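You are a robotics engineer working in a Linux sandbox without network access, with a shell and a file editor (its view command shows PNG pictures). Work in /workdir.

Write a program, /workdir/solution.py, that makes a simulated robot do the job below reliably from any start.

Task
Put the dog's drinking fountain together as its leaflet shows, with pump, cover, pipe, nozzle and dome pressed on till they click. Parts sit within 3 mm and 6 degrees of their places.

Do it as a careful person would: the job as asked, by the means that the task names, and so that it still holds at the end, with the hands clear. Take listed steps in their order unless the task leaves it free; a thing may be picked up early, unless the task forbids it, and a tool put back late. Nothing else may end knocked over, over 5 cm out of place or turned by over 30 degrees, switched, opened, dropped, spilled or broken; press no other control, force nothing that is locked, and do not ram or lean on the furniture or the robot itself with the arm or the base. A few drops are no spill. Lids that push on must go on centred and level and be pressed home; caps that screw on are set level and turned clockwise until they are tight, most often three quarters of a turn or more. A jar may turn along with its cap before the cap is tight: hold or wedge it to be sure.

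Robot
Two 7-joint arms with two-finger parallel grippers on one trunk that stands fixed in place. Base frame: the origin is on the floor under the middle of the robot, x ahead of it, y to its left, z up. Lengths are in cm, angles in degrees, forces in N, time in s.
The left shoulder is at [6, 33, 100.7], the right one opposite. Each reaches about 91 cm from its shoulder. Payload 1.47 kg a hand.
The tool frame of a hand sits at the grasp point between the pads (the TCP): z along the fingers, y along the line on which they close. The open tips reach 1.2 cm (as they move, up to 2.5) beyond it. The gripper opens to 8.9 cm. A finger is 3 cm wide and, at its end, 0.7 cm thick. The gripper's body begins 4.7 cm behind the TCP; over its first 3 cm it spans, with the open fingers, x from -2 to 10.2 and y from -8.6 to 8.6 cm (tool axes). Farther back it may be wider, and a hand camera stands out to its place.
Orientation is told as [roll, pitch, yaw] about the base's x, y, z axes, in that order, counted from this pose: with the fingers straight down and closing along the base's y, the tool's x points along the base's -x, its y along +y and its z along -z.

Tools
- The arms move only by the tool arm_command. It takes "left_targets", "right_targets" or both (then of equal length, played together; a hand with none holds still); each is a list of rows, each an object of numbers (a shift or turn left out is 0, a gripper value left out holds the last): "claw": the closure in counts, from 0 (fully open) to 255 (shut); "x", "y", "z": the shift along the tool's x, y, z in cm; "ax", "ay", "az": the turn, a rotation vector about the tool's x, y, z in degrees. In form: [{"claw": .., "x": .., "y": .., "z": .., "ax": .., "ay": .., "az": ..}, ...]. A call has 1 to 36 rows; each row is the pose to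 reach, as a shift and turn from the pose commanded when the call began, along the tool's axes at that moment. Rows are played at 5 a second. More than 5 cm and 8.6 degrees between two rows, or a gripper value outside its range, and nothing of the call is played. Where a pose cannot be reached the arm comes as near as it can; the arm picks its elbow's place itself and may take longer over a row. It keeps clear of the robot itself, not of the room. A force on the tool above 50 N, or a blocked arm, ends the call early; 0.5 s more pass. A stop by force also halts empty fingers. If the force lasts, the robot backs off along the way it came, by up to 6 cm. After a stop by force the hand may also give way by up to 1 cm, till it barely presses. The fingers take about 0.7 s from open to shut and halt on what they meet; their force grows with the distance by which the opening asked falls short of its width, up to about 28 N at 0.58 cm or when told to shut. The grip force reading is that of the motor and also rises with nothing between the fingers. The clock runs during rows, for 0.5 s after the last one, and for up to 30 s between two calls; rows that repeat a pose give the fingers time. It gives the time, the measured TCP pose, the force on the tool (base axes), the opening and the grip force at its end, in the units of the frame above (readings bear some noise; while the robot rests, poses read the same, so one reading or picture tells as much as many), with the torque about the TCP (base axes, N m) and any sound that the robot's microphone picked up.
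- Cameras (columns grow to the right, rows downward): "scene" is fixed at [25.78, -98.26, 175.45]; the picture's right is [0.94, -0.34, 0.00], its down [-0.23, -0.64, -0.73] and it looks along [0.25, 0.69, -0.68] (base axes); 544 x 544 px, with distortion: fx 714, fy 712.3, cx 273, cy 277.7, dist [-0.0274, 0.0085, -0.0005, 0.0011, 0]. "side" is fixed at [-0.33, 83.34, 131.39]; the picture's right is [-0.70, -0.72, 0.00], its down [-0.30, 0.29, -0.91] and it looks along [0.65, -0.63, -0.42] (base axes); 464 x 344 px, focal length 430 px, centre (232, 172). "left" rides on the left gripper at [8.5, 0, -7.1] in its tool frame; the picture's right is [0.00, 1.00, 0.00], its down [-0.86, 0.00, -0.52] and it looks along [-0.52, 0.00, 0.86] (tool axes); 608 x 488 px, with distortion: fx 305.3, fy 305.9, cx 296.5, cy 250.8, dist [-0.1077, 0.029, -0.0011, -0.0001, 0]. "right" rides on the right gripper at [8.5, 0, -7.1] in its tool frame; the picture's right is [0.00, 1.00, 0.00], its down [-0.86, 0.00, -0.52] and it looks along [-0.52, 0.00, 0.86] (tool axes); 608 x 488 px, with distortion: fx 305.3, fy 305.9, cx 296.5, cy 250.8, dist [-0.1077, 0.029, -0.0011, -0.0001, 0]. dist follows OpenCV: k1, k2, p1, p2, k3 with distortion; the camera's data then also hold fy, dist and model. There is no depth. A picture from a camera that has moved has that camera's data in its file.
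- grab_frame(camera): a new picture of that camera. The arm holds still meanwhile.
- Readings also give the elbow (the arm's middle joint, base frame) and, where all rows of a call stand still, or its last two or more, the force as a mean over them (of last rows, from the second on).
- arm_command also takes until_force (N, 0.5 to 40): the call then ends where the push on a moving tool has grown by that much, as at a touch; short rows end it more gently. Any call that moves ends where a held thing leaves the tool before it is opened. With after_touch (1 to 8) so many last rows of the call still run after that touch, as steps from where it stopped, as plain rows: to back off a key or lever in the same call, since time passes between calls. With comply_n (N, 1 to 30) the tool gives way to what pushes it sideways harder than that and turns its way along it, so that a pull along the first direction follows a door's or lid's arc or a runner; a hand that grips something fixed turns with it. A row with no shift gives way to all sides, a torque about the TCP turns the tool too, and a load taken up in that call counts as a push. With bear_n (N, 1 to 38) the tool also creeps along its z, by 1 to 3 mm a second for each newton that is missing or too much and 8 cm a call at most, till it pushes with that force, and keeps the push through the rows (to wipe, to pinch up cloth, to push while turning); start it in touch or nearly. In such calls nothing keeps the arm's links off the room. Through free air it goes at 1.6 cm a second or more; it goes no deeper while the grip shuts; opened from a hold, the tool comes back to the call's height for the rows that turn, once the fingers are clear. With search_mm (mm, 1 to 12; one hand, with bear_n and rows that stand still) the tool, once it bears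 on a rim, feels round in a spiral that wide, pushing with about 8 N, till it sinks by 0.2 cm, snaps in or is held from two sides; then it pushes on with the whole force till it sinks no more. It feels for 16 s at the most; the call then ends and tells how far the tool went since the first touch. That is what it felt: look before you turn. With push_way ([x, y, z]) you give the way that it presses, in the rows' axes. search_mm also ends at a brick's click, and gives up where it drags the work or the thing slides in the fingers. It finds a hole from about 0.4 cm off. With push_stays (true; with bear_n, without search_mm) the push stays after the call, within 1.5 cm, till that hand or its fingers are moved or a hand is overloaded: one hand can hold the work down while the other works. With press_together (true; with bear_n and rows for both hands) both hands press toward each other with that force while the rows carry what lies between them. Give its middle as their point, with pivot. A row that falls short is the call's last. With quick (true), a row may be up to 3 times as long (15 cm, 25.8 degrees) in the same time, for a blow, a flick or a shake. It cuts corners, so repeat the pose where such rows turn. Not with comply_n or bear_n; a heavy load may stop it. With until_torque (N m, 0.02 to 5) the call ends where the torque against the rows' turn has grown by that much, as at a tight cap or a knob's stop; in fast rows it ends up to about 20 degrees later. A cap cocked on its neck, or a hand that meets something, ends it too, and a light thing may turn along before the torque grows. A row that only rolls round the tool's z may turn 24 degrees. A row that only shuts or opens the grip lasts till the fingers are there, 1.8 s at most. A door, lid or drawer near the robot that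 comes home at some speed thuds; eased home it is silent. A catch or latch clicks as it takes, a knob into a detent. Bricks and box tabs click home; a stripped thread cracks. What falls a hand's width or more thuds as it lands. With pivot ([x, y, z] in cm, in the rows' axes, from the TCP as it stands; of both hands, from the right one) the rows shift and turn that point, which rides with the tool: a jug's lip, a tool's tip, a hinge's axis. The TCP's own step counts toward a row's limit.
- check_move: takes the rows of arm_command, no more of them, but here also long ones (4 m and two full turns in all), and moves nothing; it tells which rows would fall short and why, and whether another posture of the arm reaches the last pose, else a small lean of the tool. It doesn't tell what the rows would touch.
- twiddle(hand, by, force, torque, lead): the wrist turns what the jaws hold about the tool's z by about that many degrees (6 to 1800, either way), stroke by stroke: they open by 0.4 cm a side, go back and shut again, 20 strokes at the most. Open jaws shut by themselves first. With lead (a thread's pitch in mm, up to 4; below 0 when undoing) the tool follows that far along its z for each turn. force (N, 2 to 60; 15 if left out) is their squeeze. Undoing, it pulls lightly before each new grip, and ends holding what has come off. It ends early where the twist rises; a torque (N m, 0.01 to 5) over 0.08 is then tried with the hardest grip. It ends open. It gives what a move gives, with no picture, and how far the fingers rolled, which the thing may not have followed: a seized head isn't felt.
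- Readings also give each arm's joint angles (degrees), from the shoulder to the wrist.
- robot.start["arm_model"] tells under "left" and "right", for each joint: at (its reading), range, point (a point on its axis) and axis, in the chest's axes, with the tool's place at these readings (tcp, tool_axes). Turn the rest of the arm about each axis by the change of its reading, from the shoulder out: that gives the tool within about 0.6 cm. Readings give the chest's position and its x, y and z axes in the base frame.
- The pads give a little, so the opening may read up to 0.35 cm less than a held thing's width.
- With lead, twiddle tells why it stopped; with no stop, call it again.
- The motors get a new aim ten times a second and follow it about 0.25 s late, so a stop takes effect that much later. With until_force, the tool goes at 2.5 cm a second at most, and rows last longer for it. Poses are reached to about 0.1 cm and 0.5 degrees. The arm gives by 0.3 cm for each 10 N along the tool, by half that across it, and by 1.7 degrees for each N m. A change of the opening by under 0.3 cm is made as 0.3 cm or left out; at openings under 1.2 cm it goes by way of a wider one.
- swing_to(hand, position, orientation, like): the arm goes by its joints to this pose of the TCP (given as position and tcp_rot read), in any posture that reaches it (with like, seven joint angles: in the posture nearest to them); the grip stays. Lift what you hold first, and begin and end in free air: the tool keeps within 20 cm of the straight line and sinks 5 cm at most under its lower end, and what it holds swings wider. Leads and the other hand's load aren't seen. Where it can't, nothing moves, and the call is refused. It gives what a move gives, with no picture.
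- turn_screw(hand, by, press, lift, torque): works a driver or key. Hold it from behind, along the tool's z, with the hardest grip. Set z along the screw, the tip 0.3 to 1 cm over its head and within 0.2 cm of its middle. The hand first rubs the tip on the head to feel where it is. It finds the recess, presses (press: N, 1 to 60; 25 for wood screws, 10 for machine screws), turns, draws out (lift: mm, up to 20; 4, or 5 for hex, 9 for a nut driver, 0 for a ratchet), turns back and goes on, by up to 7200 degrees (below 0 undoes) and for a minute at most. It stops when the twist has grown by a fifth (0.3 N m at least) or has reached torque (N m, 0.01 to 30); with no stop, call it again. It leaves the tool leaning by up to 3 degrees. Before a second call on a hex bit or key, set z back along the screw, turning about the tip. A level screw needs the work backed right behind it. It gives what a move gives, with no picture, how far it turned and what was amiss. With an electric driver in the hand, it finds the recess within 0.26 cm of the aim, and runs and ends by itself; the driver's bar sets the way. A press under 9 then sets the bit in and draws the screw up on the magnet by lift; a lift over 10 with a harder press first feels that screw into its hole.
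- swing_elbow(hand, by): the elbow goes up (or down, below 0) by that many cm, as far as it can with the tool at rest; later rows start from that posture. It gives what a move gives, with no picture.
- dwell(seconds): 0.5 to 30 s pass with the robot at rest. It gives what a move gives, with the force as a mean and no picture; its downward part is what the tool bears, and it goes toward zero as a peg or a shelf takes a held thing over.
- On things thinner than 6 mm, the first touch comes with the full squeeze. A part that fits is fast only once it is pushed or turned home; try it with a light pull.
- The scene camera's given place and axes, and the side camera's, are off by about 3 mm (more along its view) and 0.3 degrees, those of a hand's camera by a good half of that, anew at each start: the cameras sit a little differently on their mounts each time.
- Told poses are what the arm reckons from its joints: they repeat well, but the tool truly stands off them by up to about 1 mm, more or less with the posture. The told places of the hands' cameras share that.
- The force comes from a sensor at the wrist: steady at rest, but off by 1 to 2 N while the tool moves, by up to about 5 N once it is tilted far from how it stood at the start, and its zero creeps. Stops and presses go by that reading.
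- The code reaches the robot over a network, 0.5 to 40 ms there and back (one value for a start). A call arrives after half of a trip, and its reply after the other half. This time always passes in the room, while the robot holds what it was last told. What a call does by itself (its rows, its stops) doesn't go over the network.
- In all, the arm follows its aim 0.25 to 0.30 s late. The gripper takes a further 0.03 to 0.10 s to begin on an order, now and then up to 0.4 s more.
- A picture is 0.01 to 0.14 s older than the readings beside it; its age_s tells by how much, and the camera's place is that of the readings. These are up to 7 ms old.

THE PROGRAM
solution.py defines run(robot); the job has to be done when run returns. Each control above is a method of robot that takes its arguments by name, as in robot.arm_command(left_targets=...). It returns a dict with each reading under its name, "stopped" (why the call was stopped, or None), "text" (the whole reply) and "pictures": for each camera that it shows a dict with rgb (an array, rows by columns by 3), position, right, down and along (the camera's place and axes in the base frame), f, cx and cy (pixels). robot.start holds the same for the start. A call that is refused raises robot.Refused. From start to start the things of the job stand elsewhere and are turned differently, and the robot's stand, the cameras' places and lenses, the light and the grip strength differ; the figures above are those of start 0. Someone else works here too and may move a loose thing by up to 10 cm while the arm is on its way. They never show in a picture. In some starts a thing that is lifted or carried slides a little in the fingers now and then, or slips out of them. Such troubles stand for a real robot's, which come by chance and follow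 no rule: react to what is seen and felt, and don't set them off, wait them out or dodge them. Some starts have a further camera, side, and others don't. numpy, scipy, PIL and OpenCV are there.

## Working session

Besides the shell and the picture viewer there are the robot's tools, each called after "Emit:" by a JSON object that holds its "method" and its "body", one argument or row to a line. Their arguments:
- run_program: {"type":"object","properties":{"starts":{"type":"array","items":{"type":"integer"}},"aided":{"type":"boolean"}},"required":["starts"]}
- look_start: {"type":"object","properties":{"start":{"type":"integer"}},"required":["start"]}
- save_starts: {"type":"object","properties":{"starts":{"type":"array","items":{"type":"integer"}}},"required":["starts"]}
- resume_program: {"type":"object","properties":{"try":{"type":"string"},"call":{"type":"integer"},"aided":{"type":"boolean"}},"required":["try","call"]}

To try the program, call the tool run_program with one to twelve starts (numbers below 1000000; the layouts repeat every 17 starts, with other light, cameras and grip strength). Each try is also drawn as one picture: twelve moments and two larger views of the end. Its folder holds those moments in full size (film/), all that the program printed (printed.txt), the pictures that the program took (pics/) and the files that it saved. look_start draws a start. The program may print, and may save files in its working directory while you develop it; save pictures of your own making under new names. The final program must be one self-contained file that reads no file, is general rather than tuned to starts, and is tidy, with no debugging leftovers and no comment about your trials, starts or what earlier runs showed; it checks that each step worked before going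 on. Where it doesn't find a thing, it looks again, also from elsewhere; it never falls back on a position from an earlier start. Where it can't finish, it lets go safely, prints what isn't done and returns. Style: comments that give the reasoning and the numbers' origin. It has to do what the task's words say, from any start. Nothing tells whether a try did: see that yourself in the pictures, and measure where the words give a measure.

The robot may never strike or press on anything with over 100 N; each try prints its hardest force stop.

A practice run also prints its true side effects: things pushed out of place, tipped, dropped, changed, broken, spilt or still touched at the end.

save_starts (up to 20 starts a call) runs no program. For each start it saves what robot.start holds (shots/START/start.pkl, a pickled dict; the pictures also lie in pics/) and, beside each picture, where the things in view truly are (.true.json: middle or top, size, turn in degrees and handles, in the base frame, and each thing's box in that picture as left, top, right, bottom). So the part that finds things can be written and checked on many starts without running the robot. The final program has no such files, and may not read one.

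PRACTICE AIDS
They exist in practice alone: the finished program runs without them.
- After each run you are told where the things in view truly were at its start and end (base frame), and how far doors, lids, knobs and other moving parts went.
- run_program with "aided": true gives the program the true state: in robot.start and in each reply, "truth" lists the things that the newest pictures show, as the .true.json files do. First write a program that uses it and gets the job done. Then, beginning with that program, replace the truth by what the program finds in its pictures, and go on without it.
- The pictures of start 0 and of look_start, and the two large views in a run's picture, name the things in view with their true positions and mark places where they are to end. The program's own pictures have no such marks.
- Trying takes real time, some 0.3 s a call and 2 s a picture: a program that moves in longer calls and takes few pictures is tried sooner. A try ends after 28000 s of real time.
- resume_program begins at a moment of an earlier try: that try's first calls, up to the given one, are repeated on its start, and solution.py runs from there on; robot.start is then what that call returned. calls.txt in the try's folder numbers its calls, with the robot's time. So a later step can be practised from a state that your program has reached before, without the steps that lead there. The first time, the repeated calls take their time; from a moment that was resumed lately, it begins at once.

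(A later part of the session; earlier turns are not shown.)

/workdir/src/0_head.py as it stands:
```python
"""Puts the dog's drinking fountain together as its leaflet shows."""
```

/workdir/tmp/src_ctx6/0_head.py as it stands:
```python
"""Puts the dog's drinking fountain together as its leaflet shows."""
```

```bash
cd /workdir && cat build.sh && wc -l src/* && cat tmp/z_dev.py && ls runs | tail -20
```

```text
#!/bin/sh
cd /workdir
cat src/0_head.py src/[a-y]_*.py > solution.py
[ "$1" = dev ] && cat tmp/z_dev.py >> solution.py
[ "$1" = bench ] && cat tmp/z_dev.py tmp/z_res.py tmp/z_bench.py >> solution.py
python3 -m py_compile solution.py
    1 src/0_head.py
  261 src/a_geometry.py
  128 src/b_parts.py
  211 src/c_vision.py
  350 src/d_scene.py
  221 src/e_arm.py
  238 src/f_plan.py
  361 src/g_job.py
 1771 total


# ---- dev hooks
import pickle, time, traceback, builtins
LOG=open('log.txt','w')
def print(*a):
    builtins.print(*a,file=LOG,flush=True)
    if str(a[0]).startswith(('The ','Not ','Trace','{')): builtins.print(*a)
np.set_printoptions(precision=2, suppress=True, linewidth=200)
NAME={'fountain basin':BASIN,'peg stand':STAND,'pump':PUMP,'impeller':IMPELLER,'pump cover':COVER,'foam sleeve':FOAM,'riser pipe':PIPE,'slotted tower':TOWER,'filter holder':HOLDER,'charcoal filter':FILTER,'steel drinking plate':PLATE,'nozzle':NOZZLE,'splash dome':DOME}
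DEV=dict(n=0,log=[],job=None,truth=[])
def err(th):
    c=[t for t in DEV['truth'] if NAME.get(t['name']) is th.kind]
    if not c: return '?'
    m=th.middle if th.kind is not STAND else carry(th.pose,np.array([0,0,1.9]))
    t=min(c,key=lambda t:length(np.array(t['centre'])-m)); ax=turn(Z*t['yaw'])@turn(Y*t['tilt'])
    return f"e{m-t['centre']} a{angle_between(ax[:3,2],th.axis):.1f}"+(f" y{wrap(bearing(th.pose[:3,0])-t['yaw'],180):.1f}" if th.kind.repeat>=180 else '')
def show(p): return f"{place_of(p)} tilt{angle_between(p[:3,2],-Z):.0f} az{bearing(p[:3,0]):.0f}"
def hook(owner,name,after):
    f=owner[name] if isinstance(owner,dict) else getattr(owner,name)
    def g(*a,**k):
        t0=time.process_time(); r=f(*a,**k); s=after(r,*a,**k); dt=time.process_time()-t0
        if s: print(s+(f' cpu{dt:.0f}' if dt>2 else ''))
        return r
    owner.__setitem__(name,g) if isinstance(owner,dict) else setattr(owner,name,g)
def _pic(r,arm):
    DEV['n']+=1; DEV['truth']=arm.link.readings.get('truth') or []; j=DEV['job']; pk=lambda ts:[(t.kind.name,t.pose.copy()) for t in ts]
    DEV['log'].append(dict(n=DEV['n'],side=arm.side,tool=arm.pose,w=arm.opening,mount=arm.mount,tab=arm.table_colour,level=j.scene.level,stack=pk(j.scene.stack),loose=pk(j.scene.loose),load=pk([arm.load] if arm.load else []),truth=DEV['truth']))
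    DEV['tool']=arm.pose
    return f" pic{DEV['n']} {arm.side} t{arm.link.readings['t']:.0f} {show(arm.pose)} w{arm.opening}"
hook(Arm,'picture',_pic)
def _play(r,arm,rows,**k):
    o=arm.link.readings; h=o.pop('heard',None)
    if h or (r and 'as much as' not in r): return f"  !! t{o['t']:.0f} {arm.side} heard={h} stopped={r} {show(arm.pose)} w{arm.opening}"
hook(Arm,'play',_play)
_bear=Arm.bear
def _b(s,*a,**k):
    DEV['b0']=s.pose; DEV['f0']=s.read('ft_force'); DEV['bent']=np.zeros(3)
    try: return _bear(s,*a,**k)
    finally: DEV['b0']=None
Arm.bear=_b
def _n(r,arm,rows,**k):
    if DEV.get('b0') is not None:
        DEV['bent']=DEV['bent']+DEV['b0'][:3,:3]@[rows[-1].get(c,0) for c in 'xyz']
        return f"     nudge d{place_of(arm.pose)-place_of(DEV['b0'])} r{gap(arm.pose,DEV['b0'])[1]:.1f} F{(arm.read('ft_force')-DEV['f0']).round(1)} c{DEV['bent']}"+(f" {k.get('bear_n')}" if k else '')
hook(Arm,'play',_n)
hook(Arm,'sink',lambda r,arm,p:f"   sink free={r} off{place_of(arm.pose)-place_of(p)}")
hook(Arm,'lower',lambda r,arm,p:f"   lower free={r} off{place_of(arm.pose)-place_of(p)} q{arm.read('joint angles').round()}")
hook(Arm,'grip',lambda r,arm,w:f"   grip {w:.1f} -> {arm.opening} {arm.read('grip_force')}N F{arm.read('ft_force')}" if arm.read('grip_force')>2 and arm.opening>.5 else None)
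hook(Arm,'can_reach',lambda r,arm,p,l:None if r else f"  !! cannot reach {arm.side} {show(p)}")
hook(Scene,'search',lambda r,sc,k,p,**o:f"  search {k.name}: "+(f"{r.score:.2f} {r.middle} lean{lean_of(r):.0f} {err(r)}" if r else 'none'))
hook(Scene,'confirm',lambda r,sc,t,p:f"  confirm {t.kind.name} {r} {t.score:.2f} {t.middle} lean{lean_of(t):.0f} {err(t)}")
hook(Arm,'unwind',lambda r,arm:f"  UNWIND {arm.side} {arm.read('joint angles').round()}")
hook(Arm,'rock',lambda r,arm,c:f"  ROCKED z{arm.pose[2,3]:.2f} clicks {arm.link.clicks}")
hook(Scene,'locate_stack',lambda r,sc,p:f"  stack {r} {sc.stack[0].score:.2f} {sc.stack[0].middle} {err(sc.stack[0])} top {err(sc.stack[-1])}")
hook(globals(),'hold_in',lambda r,p,l:f"  hold {r.score:.2f} d{place_of(r.pose)-place_of(l.pose)} r{rotation_of(r.pose@inverse(l.pose))} {err(Thing(r.kind,p.tool@r.pose))}")
hook(Planner,'route',lambda r,pl,t:r and f"ROUTE {t.kind.name} {r[0].side} {show(r[1]@r[2])} -> {'seat' if r[3].is_seat else place_of(r[3].poses[0])}")
hook(Job,'feel',lambda r,j,*a,**k:f"  FEEL {r:.2f} clicks={j.link.clicks} t{j.link.readings['t']:.0f}")
_move=Arm.move
def _m(s,*p,**k):
    q=s.read('joint angles'); p0=s.pose
    try: return _move(s,*p,**k)
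    except Trouble:
        print('  !! MOVE',s.side,len(p),'from',show(p0),q,'to',show(p[-1]),'at',show(s.pose),s.read('joint angles'),' | '.join(l for l in s.link.readings['text'].split('\n') if not l.startswith(('left_','right_','chest','truth')))[:600]); raise
Arm.move=_m
_init=Job.__init__
def _i(s,r): _init(s,r); DEV['job']=s
Job.__init__=_i
_run=run
class Timed:
    def __init__(s,r): s.r=r; s.start=r.start; s.Refused=r.Refused; s.T={}
    def __getattr__(s,n):
        def f(**k):
            t0=time.time(); o=getattr(s.r,n)(**k); s.T[n]=round(s.T.get(n,0)+time.time()-t0,1); return o
        return f
ATTEMPTS=4
def run(robot):
    t0=time.time(); robot=Timed(robot)
    try: _run(robot)
    except Exception: print(traceback.format_exc())
    print(robot.T,'real',round(time.time()-t0),'cpu',round(time.process_time()),'mounts',[a.mount for a in DEV['job'].arms],'level',DEV['job'].scene.level)
    pickle.dump(DEV['log'],open('log.pkl','wb'))

hook(Job,'insert',lambda r,j,p,s:f"  INSERT {r} h{j.arm.pose[2,3]-(p@inverse(j.arm.load.pose))[2,3]:.2f}")

def report(job,tag):
    job.arm.picture(); T=DEV['truth']; b=[t for t in T if t['name']=='fountain basin']; o=''
    for th in job.scene.stack[1:]:
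        c=[t for t in T if NAME.get(t['name']) is th.kind]
        if c and b:
            t=min(c,key=lambda t:length(np.array(t['centre'])-th.middle)); want=th.middle-job.scene.stack[0].middle+b[0]['centre']; d=np.array(t['centre'])-want; a=min(t['tilt'],180-t['tilt'])
            if np.abs(d).max()>0.15 or a>1 or th.kind in (NOZZLE,DOME): o+=f" {th.kind.name.split()[-1]}{d.round(1)}/{a}"
    print(f"The {tag}:{o} clicks {job.link.clicks}")
_press=Job.press
def _p(s):
    _press(s)
    if s.scene.stack[-1].kind in (NOZZLE,DOME): report(s,'check')
Job.press=_p
017_start26
017_start27
017_start28
017_start29
017_start30
017_start31
017_start32
018_start0
018_start1
018_start10
018_start15
018_start16
018_start2
018_start26
018_start3
018_start30
018_start5
018_start7
018_start8
019_start26
```

```bash
cd /workdir && cat src/0_head.py src/a_geometry.py src/b_parts.py
```

```text
"""Puts the dog's drinking fountain together as its leaflet shows."""
from contextlib import suppress
from dataclasses import dataclass
from functools import cache
from itertools import product

import cv2
import numpy as np
from scipy import ndimage
from scipy.spatial.transform import Rotation

# ---------------------------------------------------------------------------------------------
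# Poses are 4 x 4 matrices in the base frame; lengths are in cm and angles in degrees.
# ---------------------------------------------------------------------------------------------

X, Y, Z = np.eye(3)


def shift(*by):
    pose = np.eye(4)
    pose[:3, 3] = by
    return pose


def turn(vector):
    """The rotation about `vector` by its length."""
    pose = np.eye(4)
    pose[:3, :3] = Rotation.from_rotvec(vector, degrees=True).as_matrix()
    return pose


def raised(pose, by):
    return shift(0, 0, by) @ pose


def place_of(poses):
    return poses[..., :3, 3]


def carry(poses, points):
    moved = points @ poses[..., :3, :3].swapaxes(-1, -2)
    return moved + (place_of(poses) if poses.ndim == 2 else place_of(poses)[..., None, :])


def inverse(pose):
    return np.linalg.inv(pose)


def rotation_of(pose):
    return Rotation.from_matrix(pose[:3, :3]).as_rotvec(degrees=True)


def length(vectors):
    return np.linalg.norm(vectors, axis=-1)


def unit(vectors):
    return vectors / np.maximum(length(vectors), 1e-9)[..., None]


def apart(a, b):
    """The level distance between two places."""
    return length(np.asarray(a)[..., :2] - np.asarray(b)[..., :2])


def gap(a, b):
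    """The distance and the angle between two poses."""
    return np.array([length(place_of(a) - place_of(b)), length(rotation_of(inverse(a) @ b))])


def nearest(poses, pose):
    return poses[np.abs(poses - pose).sum((1, 2)).argmin()]


def lattice(span, step, *axes):
    """Shifts of up to `span` along the given axes."""
    steps = np.arange(-round(span / step), round(span / step) + 1) * step
    return np.array(list(product(steps, repeat=len(axes)))) @ np.array(axes)


def bearing(vectors):
    return np.degrees(np.arctan2(vectors[..., 1], vectors[..., 0]))


def heading(angle):
    return np.array([np.cos(np.radians(angle)), np.sin(np.radians(angle)), 0.0])


def wrap(angle, period=360):
    return (angle + period / 2) % period - period / 2


def angle_between(a, b):
    return np.degrees(np.arccos(np.clip(unit(a) @ unit(b), -1, 1)))


def tipping(a, b):
    """The smallest rotation that takes direction a to direction b."""
    return turn(unit(np.cross(a, b)) * angle_between(a, b))


def arc(radius, first, last, count):
    return [tuple(radius * heading(a)[:2]) for a in np.linspace(first, last, count)]


def rounded(width, depth, radius):
    """The outline of a rectangle about the origin, with rounded corners."""
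    inner = np.array([width, depth]) / 2 - radius
    return [tuple(inner * np.sign(heading(a + 45)[:2]) + point)
            for a in range(0, 360, 90) for point in arc(radius, a, a + 90, 4)]


# ---------------------------------------------------------------------------------------------
# Solids. Each tells what lies inside it, which edges an eye sees on it, and points of its skin.
# ---------------------------------------------------------------------------------------------

class Outline:
    """A counter-clockwise polygon from which a solid is swept."""
    CELL = 0.02

    def __init__(self, corners):
        self.corners = np.array(corners, float)
        self.sides = np.roll(self.corners, -1, 0) - self.corners
        self.normals = unit(self.sides)[:, ::-1] * [1, -1]
        before, after = unit(np.roll(self.sides, 1, 0)), unit(self.sides)
        self.bends = np.degrees(np.arctan2(before[:, 0] * after[:, 1] - before[:, 1] * after[:, 0],
                                           (before * after).sum(1)))
        self.origin = self.corners.min(0) - 5 * self.CELL
        cells = np.round((self.corners - self.origin) / self.CELL).astype(np.int32)
        filled = cv2.fillPoly(np.zeros(cells.max(0)[::-1] + 5, np.uint8), [cells], 1)
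        # Shrunk a little, so that a line of sight may graze the solid.
        self.filled = cv2.erode(filled, np.ones((5, 5), np.uint8)) > 0

    def holds(self, a, b):
        rows, columns = self.filled.shape
        return self.filled[np.clip(((b - self.origin[1]) / self.CELL + 0.5).astype(int), 0, rows - 1),
                           np.clip(((a - self.origin[0]) / self.CELL + 0.5).astype(int), 0, columns - 1)]

    def walk(self, step):
        """Points along the outline, and the side that each lies on."""
        counts = np.ceil(length(self.sides) / step).astype(int)
        side = np.repeat(np.arange(len(counts)), counts)
        share = np.concatenate([(np.arange(n) + 0.5) / n for n in counts])
        return self.corners[side] + share[:, None] * self.sides[side], side


class Solid:
    """Its ridges are rows of: point, direction, and the normals of the two faces that meet."""
    STEP = 0.3

    def edges(self, eye):
        """Points and directions of the edges that face the eye, and which are contours."""
        points, directions, first, second = self.ridges.transpose(1, 0, 2)
        facing = [((eye - points) * normals).sum(1) > 0 for normals in (first, second)]
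        contour = facing[0] != facing[1]
        shown = contour | facing[0] & ((first * second).sum(1) < 0.82)
        return points[shown], directions[shown], contour[shown]


class Lathe(Solid):
    """An outline of (radius, height) corners swept round the z axis. A third number is a corner's chamfer."""

    def __init__(self, *corners):
        points = np.array([corner[:2] for corner in corners], float)
        self.outline = outline = Outline([
            points[k] + unit(points[(k + side) % len(points)] - points[k]) * sum(corner[2:])
            for k, corner in enumerate(corners) for side in (-1, 1)[:len(corner) - 1]])
        self.ridges = np.concatenate([
            np.stack([self.ring(corner, radius), self.ring(None, radius),
                      self.ring(outline.normals[k - 1], radius), self.ring(outline.normals[k], radius)], 1)
            for k, corner in enumerate(outline.corners) for radius in corner[:1]
            if radius > 0 and outline.bends[k] > 0])
        points, side = outline.walk(self.STEP)
        self.skin, self.normals = (
            np.concatenate([self.ring(v, r) for v, r in zip(vectors, points[:, 0]) if r > 0])
            for vectors in (points, outline.normals[side]))
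        steep = (outline.normals[side, 0] > 0.1) & (points[:, 0] > 0)
        self.walls = points[steep], unit(outline.sides)[side[steep]], outline.normals[side[steep]]

    def ring(self, vector, radius):
        """A (radial, upward) vector, or the tangent, at even steps round a circle."""
        count = max(24, int(2 * np.pi * radius / self.STEP))
        angles = np.arange(count) * 2 * np.pi / count
        return self.swept((1, 0), angles + np.pi / 2) if vector is None else self.swept(vector, angles)

    @staticmethod
    def swept(vector, angles):
        radial, upward = np.transpose(vector)
        return np.stack([radial * np.cos(angles), radial * np.sin(angles), upward + 0 * angles], 1)

    def holds(self, points):
        return self.outline.holds(np.hypot(points[..., 0], points[..., 1]), points[..., 2])

    def edges(self, eye):
        """Adds the lines along which the sight grazes the round walls."""
        points, sides, normals = self.walls
        cosine = (points[:, 0] - normals[:, 1] / normals[:, 0] * (eye[2] - points[:, 1])) / (length(eye[:2]) + 1e-6)
        grazed = np.abs(cosine) < 1
        found = [super().edges(eye)]
        for sign in (-1, 1):
            angles = np.radians(bearing(eye)) + sign * np.arccos(cosine[grazed])
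            found.append((self.swept(points[grazed], angles), self.swept(sides[grazed], angles), grazed[grazed]))
        return tuple(np.concatenate(column) for column in zip(*found))


class Prism(Solid):
    """An outline of (x, y) corners drawn up from one height to another."""

    def __init__(self, corners, bottom, top):
        self.outline = outline = Outline(corners)
        self.bottom, self.top = bottom, top
        points, side = outline.walk(self.STEP)
        normals, directions = (np.c_[v, np.zeros(len(v))] for v in (outline.normals, unit(outline.sides)))
        heights = np.arange(bottom + self.STEP / 2, top, self.STEP)
        grid = np.mgrid[tuple(slice(low + self.STEP / 2, high, self.STEP) for low, high in
                              zip(outline.corners.min(0), outline.corners.max(0)))].reshape(2, -1).T
        ends = ((bottom, -Z), (top, Z))
        self.ridges = np.array(
            [[(*p, z), directions[k], normals[k], up] for z, up in ends for p, k in zip(points, side)]
            + [[(*outline.corners[k], z), Z, normals[k - 1], normals[k]]
               for k in np.flatnonzero(outline.bends > 0) for z in heights])
        self.skin, self.normals = np.array(
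            [[(*p, z), up] for z, up in ends for p in grid[outline.holds(*grid.T)]]
            + [[(*p, z), normals[k]] for z in heights for p, k in zip(points, side)]).transpose(1, 0, 2)

    def holds(self, points):
        return (self.outline.holds(points[..., 0], points[..., 1])
                & (points[..., 2] > self.bottom + 0.04) & (points[..., 2] < self.top - 0.04))


def tube(inner, outer, bottom, top, *chamfer):
    return Lathe((inner, bottom), (outer, bottom, *chamfer), (outer, top, *chamfer), (inner, top))


class Body:
    """Solids that move as one. Its own frame has the origin under its foot and z up."""

    def __init__(self, *solids):
        self.solids = solids
        # Shuffled, so that the first few points stand for all.
        skin = np.concatenate([np.c_[solid.skin, solid.normals] for solid in solids])
        self.skin, self.normals = np.hsplit(np.random.default_rng(0).permutation(skin), 2)
        self.corners = np.concatenate([s.ridges[:, 0] for s in solids])
        self.height = self.corners[:, 2].max()
        self.radius = length(self.corners[:, :2]).max()
        self.middle = (self.corners.min(0) + self.corners.max(0)) / 2
        self.reach = length(self.corners - self.middle).max()

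    def edges(self, eye):
        return tuple(np.concatenate(column) for column in zip(*(s.edges(eye) for s in self.solids)))

    def hides(self, points, eye):
        """Which points the body hides from the eye: the sight lines are followed through it."""
        ways = unit(eye - points)
        abreast = ((self.middle - points) * ways).sum(1)
        passing = (length(points + abreast[:, None] * ways - self.middle) < self.reach) & (abreast > -self.reach)
        steps = np.maximum(abreast[passing, None] + np.arange(-self.reach, self.reach, 0.15), 0.1)
        samples = points[passing, None] + steps[..., None] * ways[passing, None]
        hidden = np.zeros(len(points), bool)
        for solid in self.solids:
            hidden[passing] |= solid.holds(samples).any(1)
        return hidden


# ---------------------------------------------------------------------------------------------
# The fountain's parts. All sizes are those of the product, as measured on the parts themselves.
# ---------------------------------------------------------------------------------------------

@dataclass(frozen=True, eq=False)
class Kind:
    name: str
    colour: str
    body: Body
    seat: float = 0.0       # height of its foot over the basin's foot when it is in place
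    entry: float = 0.0      # how far it travels along what guides it before it is home
    drop: float = 0.0       # how much of that it may slide by itself, where the hand has no room to follow
    clicks: bool = False
    give: float = 0.0       # how far it yields to a light touch of about 2 N
    wall: tuple = ()        # the round wall that the fingers take: radius, bottom and top
    face: tuple = ()        # where the fingertips press it home: their opening, and the point between them
    repeat: int = 0         # it looks the same after this turn about its axis; 0 for round things
    reversible: bool = False
    leans: tuple = ()       # the angles of its axis from the vertical when it rests on its side
    clarity: float = 1.0    # how well its edges show, against those of a plain ring


def bar(first, last, width, angle, bottom, top):
    """A thin upright wall along a radius."""
    along, across = heading(angle)[:2], heading(angle + 90)[:2] * width / 2
    return Prism([first * along - across, last * along - across, last * along + across, first * along + across],
                 bottom, top)


BASIN = Kind("basin", "blue", Body(
    Lathe((0, 0), (8.6, 0), (10.28, 6.13), (9.9, 6.25), (8.3, 0.6), (0, 0.6)),
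    Lathe((1.75, 0.3), (2.6, 0.3), (2.6, 1.6, 0.15), (1.75, 1.6, 0.15))))
STAND_TOP = 0.8
STAND = Kind("peg stand", "pale", Body(
    Prism(rounded(19, 7, 1.0), 0, STAND_TOP), Lathe((0, 0.4), (0.5, 0.4), (0.5, 3.8), (0, 3.8))), repeat=180)
PUMP = Kind("pump", "black", Body(
    Lathe((0, 0), (1.7, 0, 0.1), (1.7, 2.55), (1.4, 2.55), (1.4, 3.2, 0.12), (0.73, 3.2, 0.12), (0.73, 1.5), (0, 1.5))),
    seat=0.6, entry=1.0, clicks=True, wall=(1.7, 0, 2.5), face=(1.4, 3.2 * Z), leans=(90,))
IMPELLER = Kind("impeller", "pale", Body(
    Lathe((0, 0), (0.68, 0, 0.1), (0.68, 1.6), (1.1, 1.6), (1.1, 1.85), (0, 1.85)),
    *(bar(-1.1, 1.1, 0.18, angle, 1.75, 2.5) for angle in (0, 60, 120))),
    seat=2.2, entry=1.6, wall=(1.1, 1.2, 2.5), face=(0, 2.5 * Z), repeat=60, leans=(77, 90), clarity=0.5)
COVER = Kind("pump cover", "green", Body(
    Lathe((1.45, 0), (1.7, 0), (1.7, 2.0, 0.13), (0.58, 2.0), (0.58, 3.2, 0.12), (0.39, 3.2), (0.39, 1.7), (1.45, 1.7))),
    seat=3.2, entry=0.6, clicks=True, wall=(1.7, 0, 2.0), face=(0, 3.2 * Z), leans=(90, 132), clarity=0.85)
FOAM = Kind("foam sleeve", "yellow", Body(tube(1.75, 2.6, 0, 3.4, 0.2)),
            seat=1.6, entry=3.6, drop=3.6, give=0.5, wall=(2.6, 0, 3.4), face=(3.9, 3.4 * Z), reversible=True,
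            leans=(90,))
PIPE = Kind("riser pipe", "pale", Body(tube(0.62, 0.9, 0, 8.6, 0.1)),
            seat=5.2, entry=1.2, clicks=True, wall=(0.9, 0, 8.6), face=(0.7, 8.6 * Z), reversible=True, leans=(90,),
            clarity=0.85)
TOWER = Kind("slotted tower", "pale", Body(tube(2.7, 3.0, 0, 8.0)),
             seat=0.6, entry=4.4, drop=0.7, wall=(3.0, 0, 8.0), face=(5.0, 8.0 * Z), reversible=True, leans=(90,))
HOLDER = Kind("filter holder", "teal", Body(
    Lathe((0.95, 0.8), (2.3, 0.8), (2.3, 0), (2.6, 0), (2.6, 0.8), (5.76, 0.8, 0.15), (5.76, 3.0), (5.48, 3.0),
          (5.48, 1.1), (1.33, 1.1), (1.33, 3.0, 0.1), (0.95, 3.0)),
    bar(1.15, 5.65, 0.3, 0, 0.95, 2.8), bar(1.15, 5.65, 0.3, 180, 0.95, 2.8)),
    seat=7.8, entry=5.2, wall=(1.33, 1.1, 3.0), face=(3.6, 1.1 * Z), repeat=180)
FILTER = Kind("charcoal filter", "black", Body(
    Prism(arc(5.4, 3.2, 176.8, 19) + arc(1.6, 169.2, 10.8, 7), 0, 1.7)),
    seat=8.9, entry=1.9, drop=1.55, face=(0, 3.2 * Y + 1.7 * Z), repeat=360, reversible=True)
PLATE = Kind("steel plate", "pale", Body(
    Lathe((0.95, 0.8), (5.9, 0.8), (5.9, 0), (6.2, 0), (6.2, 1.1, 0.15), (1.5, 1.1), (1.5, 2.4, 0.1), (0.95, 2.4))),
    seat=10.0, entry=3.0, wall=(1.5, 1.1, 2.4), face=(4.0, 1.1 * Z))
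NOZZLE = Kind("nozzle", "orange", Body(
    Lathe((0.93, 0, 0.12), (1.3, 0), (1.3, 2.2, 0.13), (0.6, 2.2), (0.6, 3.2, 0.12), (0, 3.2), (0, 1.2), (0.93, 1.2))),
    seat=12.6, entry=1.2, clicks=True, wall=(1.3, 0, 2.2), face=(0, 3.2 * Z), leans=(90, 125), clarity=0.75)
DOME = Kind("dome", "pale", Body(
    Lathe((0.63, 0), (2.4, 0), (2.4, 1.0), (2.25, 1.4), (1.8, 1.75), (1.0, 2.0), (0, 2.1), (0, 1.1), (0.63, 1.1))),
    seat=14.8, entry=1.0, clicks=True, wall=(2.4, 0, 1.0), face=(0, 2.1 * Z))

# The leaflet's steps 2 to 12; step 1 is the basin, which already stands on the table.
ORDER = (PUMP, IMPELLER, COVER, FOAM, PIPE, TOWER, HOLDER, FILTER, FILTER, PLATE, NOZZLE, DOME)


def width_of(kind):
    """What the fingers close on. A filter is taken from its straight face to its arc, 1.6 cm beside its middle."""
    return 2 * kind.wall[0] if kind.wall else 4.8


@dataclass(eq=False)
class Thing:
    kind: Kind
    pose: np.ndarray
    score: float = 0.0
    perched: bool = False   # it has stuck above its seat, at a height that was felt

    @property
    def middle(self):
        return carry(self.pose, self.kind.body.middle)

    @property
    def axis(self):
        return self.pose[:3, 2]


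# ---------------------------------------------------------------------------------------------
# The hand, in its tool frame; outlines as measured on the gripper.
# ---------------------------------------------------------------------------------------------

SHOULDER = np.array([6, 33, 100.7])     # the left one
WIDEST = 8.88
PAD_WIDTH, PAD_LENGTH, PAD_CORNER = 3.1, 4.0, 0.5
PAD = Body(Prism(np.array(rounded(PAD_WIDTH, PAD_LENGTH, PAD_CORNER)) - [0, PAD_LENGTH / 2], 0.2, 0.72),
           Prism(np.array(rounded(2.9, 3.75, 0.35)) - [0, PAD_LENGTH / 2], 0.02, 0.2))
LINKS = Body(Prism([(0.7, -0.9), (0.7, -4.2), (1.35, -4.2), (1.35, -0.9)], -0.95, 0.95),
             Prism([(0.2, -4.0), (0.0, -5.5), (0.2, -7.2), (1.7, -7.2), (1.7, -4.0)], -1.5, 1.5),
             Prism([(1.6, -4.2), (1.6, -7.2), (3.2, -8.8), (4.2, -7.9), (4.2, -6.7)], -0.8, 0.8))
PALM = Body(Prism([(-1.9, -4.7), (-2.0, -7.7), (-3.8, -14), (-3.8, -17), (3.8, -17), (3.8, -14), (2.4, -4.7)], -3.8, 3.8),
            Prism([(-1.7, -4.7), (-1.9, -12), (2.4, -12), (2.1, -4.7)], -5.3, 5.3),
            Prism([(-5.8, -8.1), (-5.8, -12.5), (-3, -12.5), (-3, -8.1)], -1.9, 1.9))
CAMERA = Body(Prism([(9.3, -6.6), (7.4, -7.8), (3.6, -12), (3.6, -13), (9.2, -10.3), (11.2, -8.9)], -1.5, 1.5))
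FLANGE = Body(tube(0, 4.5, -28, -17))
CAMERA_PLACE = np.array([8.5, 0, -7.1])


def tip_of(opening):
    """How far the fingertips reach beyond the TCP: the fingers swing on links."""
    return float(np.interp(opening, [0, 0.8, 1.9, 3.7, 5.4, 7.2, 8.9], [2.4, 2.47, 2.5, 2.43, 2.18, 1.79, 1.2]))


def hand_bodies(opening):
    """The hand's bodies with their poses: first the two pads, last the camera."""
    fingers = [turn(Z * angle) @ shift(0, -opening / 2, tip_of(opening)) @ turn(X * 90) for angle in (0, 180)]
    return ([(PAD, pose) for pose in fingers] + [(LINKS, pose @ turn(Y * -90)) for pose in fingers]
            + [(PALM, turn(X * 90)), (CAMERA, turn(X * 90))])
```

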